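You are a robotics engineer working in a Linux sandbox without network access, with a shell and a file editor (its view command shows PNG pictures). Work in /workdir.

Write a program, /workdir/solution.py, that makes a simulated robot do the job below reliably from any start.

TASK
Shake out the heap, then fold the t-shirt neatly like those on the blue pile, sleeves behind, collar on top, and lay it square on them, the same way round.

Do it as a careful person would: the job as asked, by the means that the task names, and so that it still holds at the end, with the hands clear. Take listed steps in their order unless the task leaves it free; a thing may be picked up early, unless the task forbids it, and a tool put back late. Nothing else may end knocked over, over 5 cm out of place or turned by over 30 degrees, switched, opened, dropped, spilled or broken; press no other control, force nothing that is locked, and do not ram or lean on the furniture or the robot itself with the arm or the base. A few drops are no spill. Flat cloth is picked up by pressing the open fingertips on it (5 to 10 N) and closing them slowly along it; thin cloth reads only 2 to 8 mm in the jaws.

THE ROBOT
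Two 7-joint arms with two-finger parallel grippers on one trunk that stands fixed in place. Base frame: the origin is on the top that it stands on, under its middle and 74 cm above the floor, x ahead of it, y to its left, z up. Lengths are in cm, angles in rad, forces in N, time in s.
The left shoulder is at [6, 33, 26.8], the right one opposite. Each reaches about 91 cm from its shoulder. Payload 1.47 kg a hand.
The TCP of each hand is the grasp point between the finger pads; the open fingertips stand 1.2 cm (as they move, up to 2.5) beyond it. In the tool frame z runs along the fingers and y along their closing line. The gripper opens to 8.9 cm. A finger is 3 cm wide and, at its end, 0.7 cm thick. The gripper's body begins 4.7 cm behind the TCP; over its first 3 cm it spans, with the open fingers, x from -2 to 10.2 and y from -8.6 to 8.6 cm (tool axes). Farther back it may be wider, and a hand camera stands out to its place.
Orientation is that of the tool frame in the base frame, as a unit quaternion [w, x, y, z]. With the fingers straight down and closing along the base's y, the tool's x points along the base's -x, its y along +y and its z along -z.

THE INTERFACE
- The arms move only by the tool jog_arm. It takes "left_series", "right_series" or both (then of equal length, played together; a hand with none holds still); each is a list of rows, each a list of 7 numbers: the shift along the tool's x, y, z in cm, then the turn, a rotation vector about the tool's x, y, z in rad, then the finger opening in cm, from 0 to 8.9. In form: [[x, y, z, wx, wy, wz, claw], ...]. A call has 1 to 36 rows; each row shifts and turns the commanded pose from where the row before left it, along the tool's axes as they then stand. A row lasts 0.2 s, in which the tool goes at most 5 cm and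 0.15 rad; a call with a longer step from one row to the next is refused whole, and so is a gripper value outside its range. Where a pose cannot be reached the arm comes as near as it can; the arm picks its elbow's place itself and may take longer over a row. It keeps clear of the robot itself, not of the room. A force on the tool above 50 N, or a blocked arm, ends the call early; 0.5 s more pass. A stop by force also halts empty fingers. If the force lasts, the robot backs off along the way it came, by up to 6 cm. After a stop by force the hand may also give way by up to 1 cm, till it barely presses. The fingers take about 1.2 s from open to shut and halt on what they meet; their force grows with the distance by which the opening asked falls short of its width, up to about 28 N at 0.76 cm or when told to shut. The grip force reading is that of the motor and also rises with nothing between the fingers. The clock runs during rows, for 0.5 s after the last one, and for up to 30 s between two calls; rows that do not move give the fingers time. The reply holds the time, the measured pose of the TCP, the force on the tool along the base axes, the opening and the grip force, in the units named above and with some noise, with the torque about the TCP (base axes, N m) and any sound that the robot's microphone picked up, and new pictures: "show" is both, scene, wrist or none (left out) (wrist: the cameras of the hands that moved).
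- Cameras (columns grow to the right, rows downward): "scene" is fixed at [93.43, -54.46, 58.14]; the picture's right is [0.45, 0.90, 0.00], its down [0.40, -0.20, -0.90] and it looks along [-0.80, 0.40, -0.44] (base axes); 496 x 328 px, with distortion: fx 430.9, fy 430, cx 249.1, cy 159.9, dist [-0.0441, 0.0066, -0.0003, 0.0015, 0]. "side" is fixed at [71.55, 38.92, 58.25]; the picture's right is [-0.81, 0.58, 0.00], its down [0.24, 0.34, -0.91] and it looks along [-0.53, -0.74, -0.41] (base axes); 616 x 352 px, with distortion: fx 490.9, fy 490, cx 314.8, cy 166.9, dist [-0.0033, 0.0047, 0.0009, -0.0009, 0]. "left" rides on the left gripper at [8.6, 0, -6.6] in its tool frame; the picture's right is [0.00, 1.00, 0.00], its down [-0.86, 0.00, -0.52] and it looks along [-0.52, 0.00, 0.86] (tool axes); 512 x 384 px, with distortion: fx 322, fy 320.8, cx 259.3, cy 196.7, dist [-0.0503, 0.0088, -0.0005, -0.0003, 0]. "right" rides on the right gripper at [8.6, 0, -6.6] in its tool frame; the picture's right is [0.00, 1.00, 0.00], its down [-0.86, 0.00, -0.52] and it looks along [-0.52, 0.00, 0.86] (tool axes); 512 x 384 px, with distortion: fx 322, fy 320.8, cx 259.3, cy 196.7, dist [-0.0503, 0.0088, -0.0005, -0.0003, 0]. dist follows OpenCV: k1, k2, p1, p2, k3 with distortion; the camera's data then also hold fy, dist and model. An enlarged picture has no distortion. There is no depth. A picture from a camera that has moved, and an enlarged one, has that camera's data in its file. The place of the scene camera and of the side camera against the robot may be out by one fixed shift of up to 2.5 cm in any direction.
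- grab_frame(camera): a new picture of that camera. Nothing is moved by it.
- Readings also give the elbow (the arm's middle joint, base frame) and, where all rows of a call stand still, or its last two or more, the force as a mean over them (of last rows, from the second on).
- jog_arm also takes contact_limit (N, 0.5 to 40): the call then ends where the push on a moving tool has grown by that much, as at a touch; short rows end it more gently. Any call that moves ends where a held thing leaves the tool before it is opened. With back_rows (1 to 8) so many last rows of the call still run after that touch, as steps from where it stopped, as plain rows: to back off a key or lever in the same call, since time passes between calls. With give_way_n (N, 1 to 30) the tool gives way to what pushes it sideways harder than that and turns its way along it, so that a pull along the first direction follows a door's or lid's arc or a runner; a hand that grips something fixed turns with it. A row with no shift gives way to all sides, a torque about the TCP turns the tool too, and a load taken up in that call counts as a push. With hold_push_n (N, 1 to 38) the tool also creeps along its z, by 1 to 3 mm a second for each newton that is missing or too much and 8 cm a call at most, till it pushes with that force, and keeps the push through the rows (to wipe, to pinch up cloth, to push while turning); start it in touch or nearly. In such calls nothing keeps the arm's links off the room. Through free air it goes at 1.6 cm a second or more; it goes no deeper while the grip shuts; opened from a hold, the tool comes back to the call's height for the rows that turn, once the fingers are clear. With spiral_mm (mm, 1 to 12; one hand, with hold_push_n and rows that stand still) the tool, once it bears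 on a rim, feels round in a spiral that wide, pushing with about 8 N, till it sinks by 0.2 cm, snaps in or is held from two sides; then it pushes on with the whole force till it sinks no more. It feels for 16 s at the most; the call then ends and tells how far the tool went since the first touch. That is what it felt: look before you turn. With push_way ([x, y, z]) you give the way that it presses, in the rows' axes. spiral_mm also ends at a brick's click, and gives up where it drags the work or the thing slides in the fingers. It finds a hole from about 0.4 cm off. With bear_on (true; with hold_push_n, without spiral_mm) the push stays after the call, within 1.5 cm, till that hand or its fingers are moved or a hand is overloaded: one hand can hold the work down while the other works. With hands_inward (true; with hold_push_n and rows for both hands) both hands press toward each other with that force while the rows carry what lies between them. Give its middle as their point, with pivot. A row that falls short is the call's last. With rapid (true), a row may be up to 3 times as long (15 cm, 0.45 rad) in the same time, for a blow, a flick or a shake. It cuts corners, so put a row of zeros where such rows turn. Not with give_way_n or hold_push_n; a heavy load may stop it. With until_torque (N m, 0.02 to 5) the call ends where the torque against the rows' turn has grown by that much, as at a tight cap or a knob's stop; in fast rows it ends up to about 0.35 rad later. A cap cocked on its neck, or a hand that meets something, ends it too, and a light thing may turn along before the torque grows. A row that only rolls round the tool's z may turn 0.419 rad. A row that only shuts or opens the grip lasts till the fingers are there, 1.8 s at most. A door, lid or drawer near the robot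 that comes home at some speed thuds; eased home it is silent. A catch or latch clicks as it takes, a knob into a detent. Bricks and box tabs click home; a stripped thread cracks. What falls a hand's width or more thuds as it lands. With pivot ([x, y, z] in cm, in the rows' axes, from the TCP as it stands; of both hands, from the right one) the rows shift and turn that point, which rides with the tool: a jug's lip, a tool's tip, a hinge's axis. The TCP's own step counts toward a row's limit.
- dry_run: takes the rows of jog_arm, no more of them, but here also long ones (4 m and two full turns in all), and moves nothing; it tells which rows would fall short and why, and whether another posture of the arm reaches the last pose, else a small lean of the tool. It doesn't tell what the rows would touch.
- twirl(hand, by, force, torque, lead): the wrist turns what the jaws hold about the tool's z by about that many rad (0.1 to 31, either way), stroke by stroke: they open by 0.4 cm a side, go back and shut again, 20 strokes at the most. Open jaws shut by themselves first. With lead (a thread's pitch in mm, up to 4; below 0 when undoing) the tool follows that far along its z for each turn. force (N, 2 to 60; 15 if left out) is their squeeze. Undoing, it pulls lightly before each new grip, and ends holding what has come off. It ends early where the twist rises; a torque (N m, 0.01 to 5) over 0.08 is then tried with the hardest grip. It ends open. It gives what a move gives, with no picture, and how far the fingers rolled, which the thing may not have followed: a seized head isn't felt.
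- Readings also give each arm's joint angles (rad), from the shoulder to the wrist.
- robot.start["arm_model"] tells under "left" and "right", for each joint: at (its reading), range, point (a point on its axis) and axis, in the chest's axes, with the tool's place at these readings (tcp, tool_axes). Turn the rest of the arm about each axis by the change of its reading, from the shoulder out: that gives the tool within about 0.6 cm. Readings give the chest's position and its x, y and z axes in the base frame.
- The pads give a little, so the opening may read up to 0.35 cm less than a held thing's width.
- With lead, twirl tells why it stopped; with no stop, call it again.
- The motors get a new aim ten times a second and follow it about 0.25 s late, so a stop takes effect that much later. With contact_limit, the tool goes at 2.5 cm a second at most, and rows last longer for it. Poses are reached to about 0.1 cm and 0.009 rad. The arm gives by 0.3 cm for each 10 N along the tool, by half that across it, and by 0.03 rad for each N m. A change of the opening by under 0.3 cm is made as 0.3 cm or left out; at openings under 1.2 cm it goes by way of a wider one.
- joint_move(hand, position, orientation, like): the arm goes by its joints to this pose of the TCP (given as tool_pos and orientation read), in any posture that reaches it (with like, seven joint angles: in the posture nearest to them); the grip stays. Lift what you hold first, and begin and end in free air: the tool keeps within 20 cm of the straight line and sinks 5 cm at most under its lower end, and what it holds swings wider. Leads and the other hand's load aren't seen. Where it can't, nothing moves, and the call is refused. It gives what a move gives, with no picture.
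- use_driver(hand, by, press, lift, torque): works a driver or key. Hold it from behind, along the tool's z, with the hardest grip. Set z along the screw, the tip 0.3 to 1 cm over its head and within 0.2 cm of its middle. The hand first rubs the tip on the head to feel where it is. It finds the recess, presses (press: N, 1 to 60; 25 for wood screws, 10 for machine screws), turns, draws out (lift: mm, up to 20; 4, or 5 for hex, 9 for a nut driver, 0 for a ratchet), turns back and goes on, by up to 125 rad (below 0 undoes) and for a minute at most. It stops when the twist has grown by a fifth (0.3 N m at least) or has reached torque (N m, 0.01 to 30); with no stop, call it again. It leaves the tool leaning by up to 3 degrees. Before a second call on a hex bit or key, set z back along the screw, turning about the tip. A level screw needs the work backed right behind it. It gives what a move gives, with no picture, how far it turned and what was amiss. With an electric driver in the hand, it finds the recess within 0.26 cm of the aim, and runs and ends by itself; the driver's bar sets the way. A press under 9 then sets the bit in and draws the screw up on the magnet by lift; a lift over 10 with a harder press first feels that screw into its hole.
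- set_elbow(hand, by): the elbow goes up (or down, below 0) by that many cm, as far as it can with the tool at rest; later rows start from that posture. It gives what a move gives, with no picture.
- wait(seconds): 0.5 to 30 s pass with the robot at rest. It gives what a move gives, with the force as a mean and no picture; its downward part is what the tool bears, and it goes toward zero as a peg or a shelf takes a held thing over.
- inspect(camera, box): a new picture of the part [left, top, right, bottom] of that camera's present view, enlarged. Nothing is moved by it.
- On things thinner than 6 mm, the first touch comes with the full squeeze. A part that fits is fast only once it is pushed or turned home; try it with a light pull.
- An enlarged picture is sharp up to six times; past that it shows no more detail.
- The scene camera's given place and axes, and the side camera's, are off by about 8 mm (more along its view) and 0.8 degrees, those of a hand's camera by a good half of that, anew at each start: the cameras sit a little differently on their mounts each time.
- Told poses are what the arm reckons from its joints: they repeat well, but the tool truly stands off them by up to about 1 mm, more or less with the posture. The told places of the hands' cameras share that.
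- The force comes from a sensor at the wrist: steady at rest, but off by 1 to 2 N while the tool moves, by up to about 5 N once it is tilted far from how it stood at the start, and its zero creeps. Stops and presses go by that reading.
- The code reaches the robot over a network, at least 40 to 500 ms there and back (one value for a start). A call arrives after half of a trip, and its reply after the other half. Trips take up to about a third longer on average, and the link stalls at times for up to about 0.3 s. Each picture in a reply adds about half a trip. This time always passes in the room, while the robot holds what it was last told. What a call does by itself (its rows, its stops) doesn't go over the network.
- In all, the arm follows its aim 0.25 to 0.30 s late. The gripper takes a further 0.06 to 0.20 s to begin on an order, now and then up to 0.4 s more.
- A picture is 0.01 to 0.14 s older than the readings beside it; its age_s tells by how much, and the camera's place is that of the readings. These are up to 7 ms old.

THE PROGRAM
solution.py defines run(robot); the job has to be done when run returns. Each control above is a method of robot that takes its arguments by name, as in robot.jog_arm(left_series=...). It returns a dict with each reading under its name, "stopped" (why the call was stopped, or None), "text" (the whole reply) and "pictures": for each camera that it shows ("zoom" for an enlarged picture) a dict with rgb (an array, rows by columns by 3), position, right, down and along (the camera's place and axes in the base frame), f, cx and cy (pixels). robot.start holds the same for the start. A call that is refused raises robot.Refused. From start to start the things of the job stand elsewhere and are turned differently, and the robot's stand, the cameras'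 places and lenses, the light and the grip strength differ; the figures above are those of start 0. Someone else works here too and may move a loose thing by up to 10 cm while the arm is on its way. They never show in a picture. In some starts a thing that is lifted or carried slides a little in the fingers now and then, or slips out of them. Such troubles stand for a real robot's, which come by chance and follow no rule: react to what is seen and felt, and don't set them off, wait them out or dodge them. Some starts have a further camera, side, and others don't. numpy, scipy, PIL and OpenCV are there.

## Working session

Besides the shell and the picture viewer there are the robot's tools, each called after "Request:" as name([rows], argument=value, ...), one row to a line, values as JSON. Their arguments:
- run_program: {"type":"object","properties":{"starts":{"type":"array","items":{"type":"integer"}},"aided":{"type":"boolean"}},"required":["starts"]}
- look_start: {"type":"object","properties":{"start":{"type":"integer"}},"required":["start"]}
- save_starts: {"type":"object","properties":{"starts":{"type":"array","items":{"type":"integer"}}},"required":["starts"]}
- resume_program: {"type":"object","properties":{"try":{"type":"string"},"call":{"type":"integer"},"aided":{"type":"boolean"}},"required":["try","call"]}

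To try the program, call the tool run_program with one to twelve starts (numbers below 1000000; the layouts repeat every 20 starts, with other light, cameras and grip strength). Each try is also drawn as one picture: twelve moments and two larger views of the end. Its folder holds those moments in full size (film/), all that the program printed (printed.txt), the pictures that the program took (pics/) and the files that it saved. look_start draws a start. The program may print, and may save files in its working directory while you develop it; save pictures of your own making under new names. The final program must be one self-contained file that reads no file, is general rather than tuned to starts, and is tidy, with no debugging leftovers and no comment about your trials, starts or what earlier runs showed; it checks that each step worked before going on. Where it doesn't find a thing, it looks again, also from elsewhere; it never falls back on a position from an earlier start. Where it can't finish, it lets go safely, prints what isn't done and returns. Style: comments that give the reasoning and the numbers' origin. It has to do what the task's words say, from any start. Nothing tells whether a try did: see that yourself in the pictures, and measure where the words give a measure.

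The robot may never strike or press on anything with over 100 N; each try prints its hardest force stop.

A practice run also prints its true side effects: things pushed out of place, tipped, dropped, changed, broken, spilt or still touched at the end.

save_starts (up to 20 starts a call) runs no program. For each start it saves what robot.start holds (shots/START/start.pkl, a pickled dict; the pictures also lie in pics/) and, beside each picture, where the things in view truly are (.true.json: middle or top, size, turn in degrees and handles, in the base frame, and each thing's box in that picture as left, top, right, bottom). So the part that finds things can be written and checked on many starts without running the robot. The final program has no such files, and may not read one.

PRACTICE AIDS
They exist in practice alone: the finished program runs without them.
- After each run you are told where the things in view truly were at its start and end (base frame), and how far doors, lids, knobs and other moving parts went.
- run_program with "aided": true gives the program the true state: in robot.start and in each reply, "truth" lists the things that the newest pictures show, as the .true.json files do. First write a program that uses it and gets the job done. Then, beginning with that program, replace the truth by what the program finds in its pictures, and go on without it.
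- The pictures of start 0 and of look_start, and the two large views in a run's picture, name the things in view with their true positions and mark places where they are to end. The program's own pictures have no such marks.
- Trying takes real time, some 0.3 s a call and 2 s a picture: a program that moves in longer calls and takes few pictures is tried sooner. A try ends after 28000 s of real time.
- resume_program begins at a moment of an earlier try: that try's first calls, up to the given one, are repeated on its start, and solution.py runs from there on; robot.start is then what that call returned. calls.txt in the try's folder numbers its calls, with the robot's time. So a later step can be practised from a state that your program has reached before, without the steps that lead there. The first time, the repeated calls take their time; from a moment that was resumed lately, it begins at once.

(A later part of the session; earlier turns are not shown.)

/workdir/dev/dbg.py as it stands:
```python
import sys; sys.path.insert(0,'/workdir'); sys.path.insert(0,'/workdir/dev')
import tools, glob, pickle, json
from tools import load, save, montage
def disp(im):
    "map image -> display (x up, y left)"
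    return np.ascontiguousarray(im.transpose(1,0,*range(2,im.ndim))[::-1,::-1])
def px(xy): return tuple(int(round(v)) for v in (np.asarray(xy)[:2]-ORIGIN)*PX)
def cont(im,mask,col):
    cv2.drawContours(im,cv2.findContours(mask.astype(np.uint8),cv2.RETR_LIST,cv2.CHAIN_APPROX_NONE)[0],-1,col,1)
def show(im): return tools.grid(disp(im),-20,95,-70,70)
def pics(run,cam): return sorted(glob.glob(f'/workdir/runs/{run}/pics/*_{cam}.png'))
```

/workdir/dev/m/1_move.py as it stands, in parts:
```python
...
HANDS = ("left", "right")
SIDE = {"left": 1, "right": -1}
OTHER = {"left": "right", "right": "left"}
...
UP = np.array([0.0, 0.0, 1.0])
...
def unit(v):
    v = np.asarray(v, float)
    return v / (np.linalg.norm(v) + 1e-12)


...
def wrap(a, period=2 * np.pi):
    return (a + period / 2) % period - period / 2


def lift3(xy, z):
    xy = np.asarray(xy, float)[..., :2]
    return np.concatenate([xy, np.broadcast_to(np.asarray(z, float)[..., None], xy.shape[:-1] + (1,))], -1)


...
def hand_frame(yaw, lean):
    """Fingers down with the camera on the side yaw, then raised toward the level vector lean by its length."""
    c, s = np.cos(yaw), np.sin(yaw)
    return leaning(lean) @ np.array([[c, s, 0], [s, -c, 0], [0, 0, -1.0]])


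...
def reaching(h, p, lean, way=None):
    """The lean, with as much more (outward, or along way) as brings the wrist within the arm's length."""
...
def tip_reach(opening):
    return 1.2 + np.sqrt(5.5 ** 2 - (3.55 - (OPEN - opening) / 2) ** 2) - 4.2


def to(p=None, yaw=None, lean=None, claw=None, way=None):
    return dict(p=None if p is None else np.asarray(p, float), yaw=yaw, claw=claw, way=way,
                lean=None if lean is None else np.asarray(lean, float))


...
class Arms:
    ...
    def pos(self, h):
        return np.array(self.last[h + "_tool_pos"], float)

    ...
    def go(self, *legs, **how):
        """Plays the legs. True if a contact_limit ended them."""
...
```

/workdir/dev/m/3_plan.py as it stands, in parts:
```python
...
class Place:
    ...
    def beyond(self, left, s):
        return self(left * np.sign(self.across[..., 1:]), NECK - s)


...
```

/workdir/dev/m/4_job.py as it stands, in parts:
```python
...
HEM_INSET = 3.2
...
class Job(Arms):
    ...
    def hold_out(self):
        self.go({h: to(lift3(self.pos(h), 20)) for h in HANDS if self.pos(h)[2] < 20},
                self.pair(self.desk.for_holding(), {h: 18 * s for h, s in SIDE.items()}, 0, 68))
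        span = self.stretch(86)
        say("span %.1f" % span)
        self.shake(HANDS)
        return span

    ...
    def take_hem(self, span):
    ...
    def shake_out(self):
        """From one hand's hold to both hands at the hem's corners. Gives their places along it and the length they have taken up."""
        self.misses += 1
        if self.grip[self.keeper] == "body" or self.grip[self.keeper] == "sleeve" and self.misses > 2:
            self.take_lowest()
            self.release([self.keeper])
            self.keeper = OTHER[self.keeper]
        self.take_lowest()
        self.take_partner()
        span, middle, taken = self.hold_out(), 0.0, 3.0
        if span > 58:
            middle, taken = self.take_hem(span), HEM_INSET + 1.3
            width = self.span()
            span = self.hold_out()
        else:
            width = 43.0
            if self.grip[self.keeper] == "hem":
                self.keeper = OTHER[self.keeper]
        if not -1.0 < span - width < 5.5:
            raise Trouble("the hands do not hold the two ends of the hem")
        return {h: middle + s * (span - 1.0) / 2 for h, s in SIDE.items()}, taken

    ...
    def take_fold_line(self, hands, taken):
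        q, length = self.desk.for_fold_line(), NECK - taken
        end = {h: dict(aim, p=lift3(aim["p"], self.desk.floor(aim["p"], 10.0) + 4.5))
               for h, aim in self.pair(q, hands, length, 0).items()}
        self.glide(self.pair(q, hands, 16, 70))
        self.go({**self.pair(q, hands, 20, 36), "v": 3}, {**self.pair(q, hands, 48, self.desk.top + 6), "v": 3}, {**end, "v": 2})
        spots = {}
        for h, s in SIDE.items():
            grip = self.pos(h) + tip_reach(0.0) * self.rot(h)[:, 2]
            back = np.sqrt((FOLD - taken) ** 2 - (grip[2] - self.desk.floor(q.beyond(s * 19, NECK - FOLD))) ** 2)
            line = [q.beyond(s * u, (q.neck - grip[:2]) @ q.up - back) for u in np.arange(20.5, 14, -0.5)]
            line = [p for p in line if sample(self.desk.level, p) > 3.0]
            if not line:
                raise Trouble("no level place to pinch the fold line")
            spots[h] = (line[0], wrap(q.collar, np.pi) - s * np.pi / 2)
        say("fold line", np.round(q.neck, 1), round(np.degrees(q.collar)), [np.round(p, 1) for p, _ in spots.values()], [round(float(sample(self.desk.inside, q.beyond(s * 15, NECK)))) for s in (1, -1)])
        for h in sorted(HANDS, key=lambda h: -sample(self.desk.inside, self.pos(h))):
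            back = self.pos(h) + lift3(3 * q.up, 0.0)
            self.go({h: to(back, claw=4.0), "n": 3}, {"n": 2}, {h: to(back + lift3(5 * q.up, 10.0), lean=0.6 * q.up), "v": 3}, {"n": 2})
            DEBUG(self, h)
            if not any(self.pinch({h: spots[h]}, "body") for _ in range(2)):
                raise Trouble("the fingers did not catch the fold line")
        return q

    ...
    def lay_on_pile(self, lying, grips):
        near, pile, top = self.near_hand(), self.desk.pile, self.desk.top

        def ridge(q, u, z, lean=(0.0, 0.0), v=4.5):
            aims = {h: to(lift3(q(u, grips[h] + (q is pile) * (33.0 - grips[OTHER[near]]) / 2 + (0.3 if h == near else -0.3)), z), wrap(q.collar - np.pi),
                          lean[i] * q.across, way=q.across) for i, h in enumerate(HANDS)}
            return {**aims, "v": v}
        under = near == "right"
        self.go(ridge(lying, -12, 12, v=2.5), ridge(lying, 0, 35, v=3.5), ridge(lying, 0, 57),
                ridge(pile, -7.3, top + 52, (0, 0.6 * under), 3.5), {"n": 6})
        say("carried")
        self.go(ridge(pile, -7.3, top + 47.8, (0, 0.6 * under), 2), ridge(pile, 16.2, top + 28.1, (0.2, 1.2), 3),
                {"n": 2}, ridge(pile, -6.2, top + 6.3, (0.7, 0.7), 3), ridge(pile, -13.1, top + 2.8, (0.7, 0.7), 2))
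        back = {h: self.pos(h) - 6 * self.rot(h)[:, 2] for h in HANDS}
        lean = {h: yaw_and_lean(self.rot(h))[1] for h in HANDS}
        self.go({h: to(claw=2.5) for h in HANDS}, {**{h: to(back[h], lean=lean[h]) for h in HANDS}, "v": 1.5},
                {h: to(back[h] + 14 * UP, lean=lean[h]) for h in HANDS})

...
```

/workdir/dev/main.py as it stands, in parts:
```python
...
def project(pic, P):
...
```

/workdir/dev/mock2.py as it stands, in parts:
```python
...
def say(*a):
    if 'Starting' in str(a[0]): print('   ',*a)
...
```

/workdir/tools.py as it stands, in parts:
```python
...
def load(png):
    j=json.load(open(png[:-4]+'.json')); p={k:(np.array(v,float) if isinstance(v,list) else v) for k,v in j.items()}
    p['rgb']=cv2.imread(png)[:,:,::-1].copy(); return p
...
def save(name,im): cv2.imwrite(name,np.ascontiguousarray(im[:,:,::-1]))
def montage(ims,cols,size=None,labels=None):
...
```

```bash
cd /workdir/dev; python3 - <<'E'
exec(open('/workdir/dev/main.py').read()); exec(open('/workdir/dev/dbg.py').read())
ims=[];labs=[]
for s in (0,9,2,15):
    F=sorted(pics(f'025_start{s}','left')+pics(f'025_start{s}','right'))
    for f in (pics(f'025_start{s}','scene')[-1],F[-1]):
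        p=load(f); im=p['rgb']
        if 'scene' in f:
            c=project(p,{0:(57,2,4),9:(56,-3,4),2:(35,27,4),15:(40,27,4)}[s]).astype(int); x=np.clip(c[0]-120,0,im.shape[1]-240); y=np.clip(c[1]-90,0,im.shape[0]-180); im=im[y:y+180,x:x+240]
        ims.append(cv2.resize(np.clip((im.astype(float)-20)*1.3,0,255).astype(np.uint8),(480,360),interpolation=cv2.INTER_CUBIC)); labs.append(f'{s}')
save('/workdir/v/o.jpg',montage(ims,4,(480,360),labs))
E
for s in 0 9 2 15; do T=1 ../lg 025 $s | tail -4 | grep " T " | tail -1 | cut -c1-140;  T=1 P=1 ../lg 025 $s | grep -B3 -A1 carried | cut -c1-200; done
```

```text
284 T r [[49.1,5.7,6.0],[51.9,11.1,4.5],[51.6,2.9,4.0],[57.3,8.0,4.8]] [45.9,15.4,4.1] 0.28 8.8
243 T l [[20.8,-26.0,0.1],[39.6,13.3,0.5],[42.0,18.5,4.2],[21.8,-24.1,2.6]] [23.2,0.8,0.2] 0.5 7.3 | l [32,-15,42] o8.88 r [36,-53,42] o8.88 q3 -0.6 -0.7 
243 crossed [24.2 0.2] 151.3 154.0 0.35 fold 29.0 (0.026375483721494675,array([0.25,0. ])) | l [32,-15,42] o8.88 r [36,-53,42] o8.88 q3 -0.6 -0.7 
254 pinched body 0.72 0.65 | l [25,-16,3] o0.72 r [46,-28,3] o0.65 q3 -0.3 -0.4 
261 carried | l [46,3,55] o0.68 r [63,-14,55] o0.60 q3 -0.5 -0.3 
272 - lay_on_pile | l [39,-4,25] o2.52 r [57,-21,25] o2.52 q3 -0.4 0.1 
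278 T r [[45.4,1.4,4.1],[49.8,6.7,4.9],[48.9,-2.7,4.0],[56.4,1.4,5.4]] [43.5,9.0,4.1] 0.28 9.5
236 T l [[18.2,-25.8,0.5],[42.2,11.8,0.7],[46.0,13.4,5.8],[19.0,-33.6,0.7]] [25.4,-1.7,0.2] 0.5 6.6 | l [33,-18,42] o8.85 r [36,-53,42] o8.88 q3 -0.8 -0.7 
236 crossed [25.4 -2.8] 146.4 148.9 0.38 fold 28.2 (0.038663387298583984,array([-0.5 , 0.25])) | l [33,-18,42] o8.85 r [36,-53,42] o8.88 q3 -0.8 -0.7 
248 pinched body 0.69 0.51 | l [25,-19,3] o0.69 r [46,-33,3] o0.51 q3 -0.4 -0.8 
254 carried | l [44,-3,56] o0.63 r [63,-20,56] o0.51 q3 -0.6 -0.8 
264 - lay_on_pile | l [38,-10,25] o2.49 r [57,-27,25] o2.52 q3 -0.7 -0.5 
276 T l [[25.9,30.2,4.5],[18.4,38.0,4.0],[32.7,25.3,4.0],[31.6,32.0,5.1]] [19.2,28.9,4.3] 0.27 7.8
237 T l [[30.7,-28.2,0.2],[22.4,14.6,5.5],[31.6,23.7,5.6],[37.5,-31.9,0.6]] [24.1,0.8,0.2] 0.5 6.6 | l [37,-9,42] o8.87 r [36,-53,42] o8.84 q3 0.5 -0.7 
237 crossed [24.5 0.8] 182.9 186.1 0.33 fold 30.6 (0.035707827657461166,array([0.,0.])) | l [37,-9,42] o8.87 r [36,-53,42] o8.84 q3 0.5 -0.7 
249 pinched body 0.75 0.75 | l [56,-12,3] o0.75 r [34,-13,3] o0.75 q3 0.5 -0.2 
256 carried | l [51,19,56] o0.72 r [27,20,56] o0.72 q3 0.5 0.2 
266 - lay_on_pile | l [51,10,25] o2.44 r [27,11,25] o2.49 q3 0.6 2.6 
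289 T l [[29.5,31.5,4.1],[25.1,38.4,4.1],[38.1,25.2,4.1],[36.8,33.9,5.2]] [24.8,29.6,4.4] 0.27 8.8
249 T l [[27.4,-23.2,0.5],[26.7,19.9,5.2],[35.5,24.0,4.7],[34.5,-27.5,0.2]] [25.2,4.9,0.2] 0.49 6.7 | l [37,-9,42] o8.84 r [36,-53,42] o8.87 q3 0.7 -0.7 
249 crossed [25.7 4.8] 175.7 176.4 0.4 fold 30.7 (0.034277793020009995,array([0.25,0. ])) | l [37,-9,42] o8.84 r [36,-53,42] o8.87 q3 0.7 -0.7 
261 pinched body 0.68 0.65 | l [56,-12,3] o0.65 r [33,-10,3] o0.68 q3 0.7 -0.3 
268 carried | l [55,19,56] o0.65 r [33,21,56] o0.65 q3 0.9 -0.0 
278 - lay_on_pile | l [55,9,25] o2.48 r [31,11,25] o2.52 q3 0.7 1.1 
```

View /workdir/v/o.jpg

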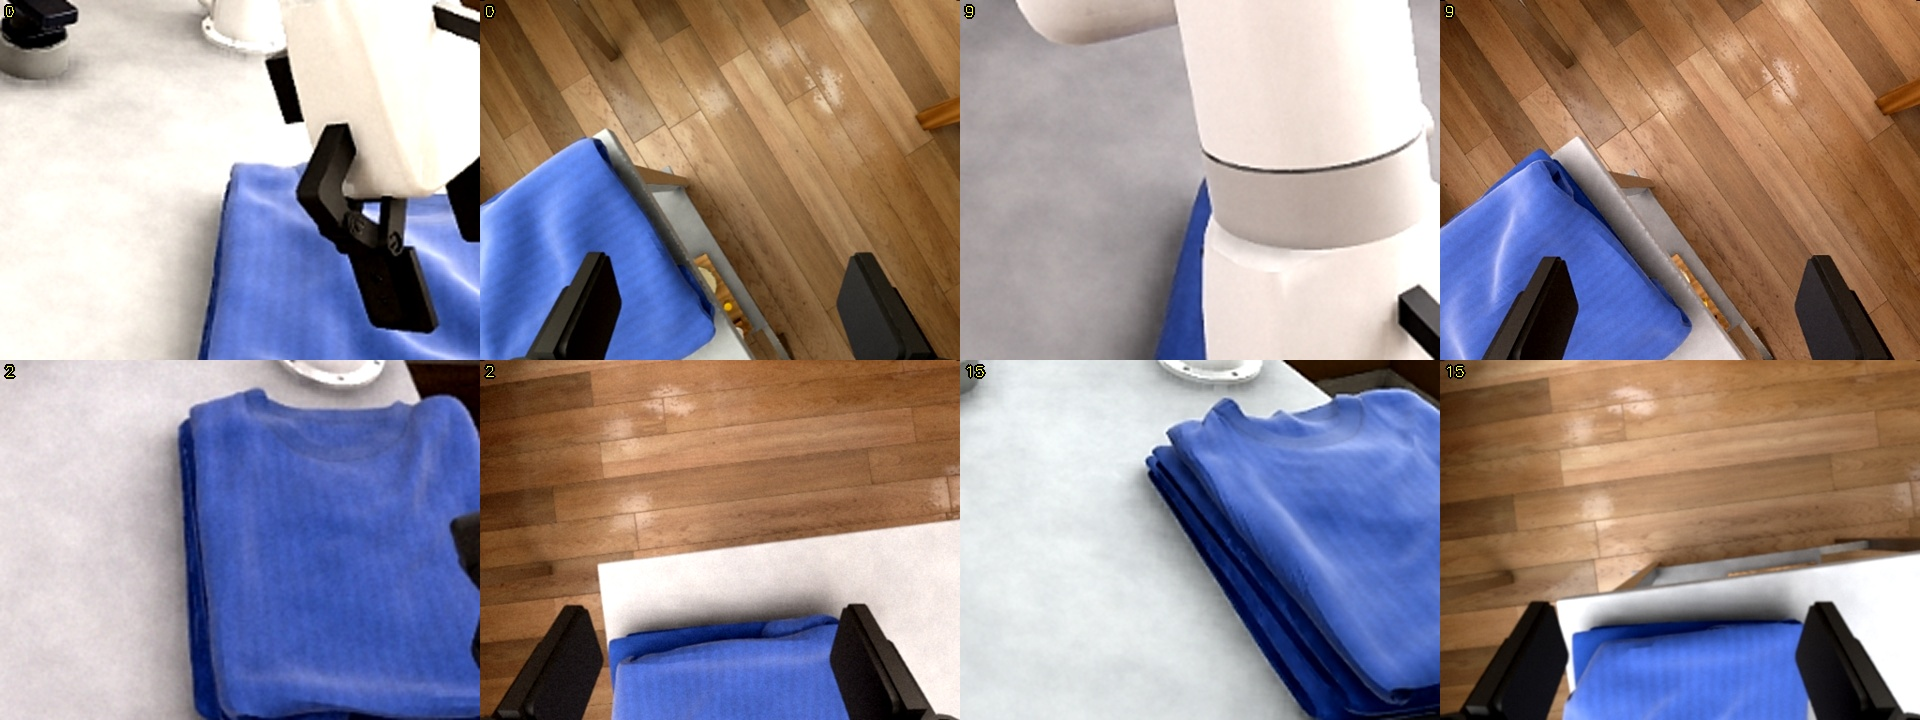

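```bash
cd /workdir/dev; python3 - <<'E'
s=open('m/4_job.py').read()
a=s.index("        def ridge(q, u, z"); b=s.index("        back = {h: self.pos(h) - 6 *")
s=s[:a]+'''        def ridge(q, u, z, leans=(0.0, 0.0), v=4.5):
            leg = {"v": v}
            for h, least in zip(HANDS, leans):
                along = grips[h] + (q is pile) * (33.0 - grips[OTHER[near]]) / 2 + (0.3 if h == near else -0.3)
                at, yaw = lift3(q(u, along), z), wrap(q.collar - np.pi)
                lean = reaching(h, at + 2 * UP, least * q.across, q.across)
                leg[h] = to(at - tip_reach(0.0) * hand_frame(yaw, lean)[:, 2], yaw, lean, way=q.across)
            return leg
        under = (0.0, 0.6 * (near == "right"))
        self.go(ridge(lying, -12, 9.5, v=2.5), ridge(lying, 0, 32, v=3.5), ridge(lying, 0, 54.5),
                ridge(pile, -6.3, top + 49.5, under, 3.5), {"n": 6})
        say("carried")
        self.go(ridge(pile, -6.3, top + 45.3, under, 2), ridge(pile, 17.9, top + 25.0, (0.2, 1.2), 3),
                {"n": 2}, ridge(pile, -4.6, top + 4.4, (0.7, 0.7), 3), ridge(pile, -11.5, top + 0.9, (0.7, 0.7), 2))
'''+s[b:]
s=s.replace('''            back = self.pos(h) + lift3(3 * q.up, 0.0)
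            self.go({h: to(back, claw=4.0), "n": 3}, {"n": 2}, {h: to(back + lift3(5 * q.up, 10.0), lean=0.6 * q.up), "v": 3}, {"n": 2})
''','''            slack = unit(q.beyond(-SIDE[h], -1) - q.neck)
            back = self.pos(h) + lift3(4 * slack, 0.0)
            self.go({h: to(back, claw=4.0), "n": 3}, {"n": 2}, {h: to(back + lift3(8 * slack, 10.0), lean=0.6 * slack), "v": 3}, {"n": 2})
''')
s=s.replace('''            middle, taken = self.take_hem(span), HEM_INSET + 1.3
            width = self.span()
            span = self.hold_out()
        else:
            width = 43.0
            if self.grip[self.keeper] == "hem":
                self.keeper = OTHER[self.keeper]
        if not -1.0 < span - width < 5.5:
            raise''','''            middle, taken = self.take_hem(span), HEM_INSET + 1.3
            span = self.hold_out()
        if not 38 < span < 48.5:
            raise''')
open('m/4_job.py','w').write(s)
E
./mk tail.py; python3 mock2.py 14 0 5 2 8; echo MIRROR; MIRROR=1 python3 mock2.py 14 0 5 2 8 15
```

```text
14
   19 36 attempt/shake_out/take_partner/hold_out/stretch/call ik 0.0 0.0 pan 16 gap 28 pole 15 dq 0.04 j7 2.4 [31  1 68] [ 31 -69  68]
   44 15 attempt/take_fold_line/glide/call ik 0.0 0.0 pan 15 gap 31 pole 17 dq 0.08 j7 2.2 [29 10 70] [ 26 -32  70]
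   calls 71 t 222
0
   19 36 attempt/shake_out/take_partner/hold_out/stretch/call ik 0.0 0.0 pan 16 gap 27 pole 18 dq 0.03 j7 2.0 [37  5 68] [ 23 -63  68]
   22 24 attempt/shake_out/take_partner/lay_out/call ik 0.0 0.0 pan 14 gap 32 pole 24 dq 0.15 j7 2.0 [49 22 18] [ 57 -21  11]
   31 15 attempt/shake_out/take_hem/lay_out/glide/call ik 0.0 0.0 pan 16 gap 48 pole 19 dq 0.11 j7 2.0 [22 18 61] [ 31 -44  61]
   38 17 attempt/shake_out/take_hem/pinch/call ik 0.0 0.0 pan 15 gap 27 pole 24 dq 0.17 j7 1.5 [27  8  7] [ 33 -34   7]
   41 19 attempt/shake_out/hold_out/call ik 0.0 0.0 pan 15 gap 26 pole 18 dq 0.29 j7 1.7 [ 34 -11  68] [ 26 -47  68]
   44 15 attempt/take_fold_line/glide/call ik 0.0 0.0 pan 13 gap 31 pole 16 dq 0.10 j7 1.9 [21 14 70] [ 33 -27  70]
   calls 71 t 223
5
   2 7 attempt/survey/call ik 0.0 0 pan 12 gap 51 pole 32 dq 0.18 j7 1.9 [36 29 12] [ 40 -30  56]
   calls 71 t 223
2
   2 7 attempt/survey/call ik 0.0 0 pan 11 gap 50 pole 31 dq 0.18 j7 1.9 [35 28 12] [ 40 -30  56]
   calls 71 t 223
8
   2 7 attempt/survey/call ik 0.0 0 pan 11 gap 51 pole 32 dq 0.18 j7 1.9 [35 29 12] [ 40 -30  56]
   calls 71 t 224
MIRROR
14
   23 11 attempt/shake_out/take_lowest/take_corner/find_corner/look/call ik 0.0 0 pan 117 gap 14 pole 15 dq 0.20 j7 1.9 [ 31 -18  36] [ 57 -36  34]
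   31 27 attempt/shake_out/take_partner/lay_out/call ik 0.0 0.0 pan 12 gap 15 pole 22 dq 0.20 j7 2.3 [ 56 -15  11] [ 60 -40  18]
   32 5 attempt/shake_out/take_partner/lay_out/release/call ik 0.0 0 pan 37 gap 13 pole 27 dq 0.06 j7 0.6 [ 56 -15  23] [ 60 -40  18]
   33 12 attempt/shake_out/take_partner/take_corner/find_corner/look/call ik 0.0 0 pan 32 gap 12 pole 12 dq 0.18 j7 1.4 [ 29 -24  36] [ 60 -40  18]
   34 10 attempt/shake_out/take_partner/take_corner/pinch/call ik 0.0 0 pan 132 gap 13 pole 13 dq 0.10 j7 1.6 [ 35 -23   7] [ 60 -40  18]
   40 15 attempt/take_fold_line/glide/call ik 0.0 0.0 pan 15 gap 32 pole 17 dq 0.08 j7 2.3 [29 11 70] [ 26 -33  70]
   calls 67 t 209
0
   31 28 attempt/shake_out/take_partner/lay_out/call ik 0.0 0.0 pan 13 gap 15 pole 22 dq 0.19 j7 2.2 [ 56 -15  11] [ 60 -40  18]
   32 5 attempt/shake_out/take_partner/lay_out/release/call ik 0.0 0 pan 37 gap 14 pole 28 dq 0.06 j7 0.6 [ 56 -15  23] [ 60 -40  18]
   33 12 attempt/shake_out/take_partner/take_corner/find_corner/look/call ik 0.0 0 pan 32 gap 12 pole 12 dq 0.18 j7 1.4 [ 29 -24  36] [ 60 -40  18]
   34 10 attempt/shake_out/take_partner/take_corner/pinch/call ik 0.0 0 pan 132 gap 13 pole 13 dq 0.10 j7 1.6 [ 35 -22   7] [ 60 -40  18]
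   40 15 attempt/take_fold_line/glide/call ik 0.0 0.0 pan 13 gap 32 pole 16 dq 0.10 j7 2.0 [21 15 70] [ 33 -28  70]
   calls 67 t 211
5
   2 7 survey/call ik 0.0 0 pan 12 gap 51 pole 32 dq 0.18 j7 1.9 [36 29 12] [ 40 -30  56]
   23 11 attempt/shake_out/take_lowest/take_corner/find_corner/look/call ik 0.0 0 pan 25 gap 12 pole 15 dq 0.19 j7 1.9 [ 30 -19  36] [ 60 -34  34]
   24 9 attempt/shake_out/take_lowest/take_corner/pinch/call ik 0.0 0 pan 138 gap 14 pole 17 dq 0.14 j7 1.8 [ 37 -17   7] [ 60 -34  34]
   32 5 attempt/shake_out/take_partner/lay_out/release/call ik 0.0 0 pan 49 gap 13 pole 29 dq 0.05 j7 0.9 [ 58 -11  23] [ 54 -35  18]
   33 21 attempt/shake_out/take_partner/take_corner/find_corner/look/call ik 0.0 0 pan 39 gap 14 pole 14 dq 0.15 j7 2.1 [ 30 -15  36] [ 54 -35  18]
   calls 67 t 213
2
   2 7 survey/call ik 0.0 0 pan 11 gap 50 pole 31 dq 0.18 j7 1.9 [35 28 12] [ 40 -30  56]
   23 11 attempt/shake_out/take_lowest/take_corner/find_corner/look/call ik 0.0 0 pan 25 gap 12 pole 15 dq 0.19 j7 1.9 [ 30 -19  36] [ 60 -34  34]
   24 10 attempt/shake_out/take_lowest/take_corner/pinch/call ik 0.0 0 pan 138 gap 13 pole 17 dq 0.13 j7 1.8 [ 36 -17   7] [ 60 -34  34]
   32 5 attempt/shake_out/take_partner/lay_out/release/call ik 0.0 0 pan 49 gap 13 pole 29 dq 0.05 j7 0.9 [ 57 -12  23] [ 53 -37  18]
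   33 21 attempt/shake_out/take_partner/take_corner/find_corner/look/call ik 0.0 0 pan 38 gap 13 pole 13 dq 0.15 j7 2.1 [ 29 -16  36] [ 53 -37  18]
   calls 67 t 213
8
   2 7 survey/call ik 0.0 0 pan 11 gap 51 pole 32 dq 0.18 j7 1.9 [35 29 12] [ 40 -30  56]
   23 11 attempt/shake_out/take_lowest/take_corner/find_corner/look/call ik 0.0 0 pan 26 gap 14 pole 15 dq 0.20 j7 1.9 [ 31 -18  36] [ 57 -36  34]
   32 5 attempt/shake_out/take_partner/lay_out/release/call ik 0.0 0 pan 48 gap 13 pole 28 dq 0.06 j7 0.9 [ 55 -14  23] [ 49 -38  18]
   33 22 attempt/shake_out/take_partner/take_corner/find_corner/look/call ik 0.0 0 pan 38 gap 14 pole 12 dq 0.15 j7 2.2 [ 27 -16  36] [ 49 -38  18]
   calls 67 t 215
15
   23 11 attempt/shake_out/take_lowest/take_corner/find_corner/look/call ik 0.0 0 pan 25 gap 12 pole 15 dq 0.19 j7 1.9 [ 30 -19  36] [ 60 -34  34]
   24 9 attempt/shake_out/take_lowest/take_corner/pinch/call ik 0.0 0 pan 138 gap 14 pole 17 dq 0.14 j7 1.8 [ 37 -17   7] [ 60 -34  34]
   32 5 attempt/shake_out/take_partner/lay_out/release/call ik 0.0 0 pan 48 gap 13 pole 29 dq 0.05 j7 1.0 [ 57 -12  23] [ 51 -36  18]
   33 23 attempt/shake_out/take_partner/take_corner/find_corner/look/call ik 0.0 0 pan 38 gap 14 pole 14 dq 0.14 j7 2.2 [ 30 -15  36] [ 51 -36  18]
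   calls 67 t 215
```

```bash
cd /workdir; for s in 2 9 14 0 15 8; do echo $s $(grep -h crossed runs/024_start$s/log.txt | head -1 | cut -c1-100); done; grep -n "taken\|HEM_INSET =" dev/m_024/4_job.py | head
```

```text
2 [t 238.7 w 1674] crossed [24.1 1. ] 181.3 183.9 0.36 fold 30.0 (0.035476017743349075, array([-0.25,
9 [t 244.6 w 1765] crossed [21.8 -1.5] 153.3 164.0 0.7 fold 30.8 (0.01036083698272705, array([ 3.5, -1
14 [t 269.7 w 1815] crossed [27.8 -3.4] 153.9 151.1 0.35 fold 29.8 (0.03930091857910156, array([1. , 1
0 [t 243.8 w 1763] crossed [23.8 0.6] 151.0 150.6 0.37 fold 29.0 (0.03208017349243164, array([ 0. , -
15 [t 241.4 w 1628] crossed [25.9 4.2] 174.4 177.1 0.36 fold 29.9 (0.029142532497644424, array([0., 0.
8 [t 260.9 w 1790] crossed [22.2 3.7] 175.2 171.9 0.37 fold 30.5 (0.03885652497410774, array([-0.5 ,
```

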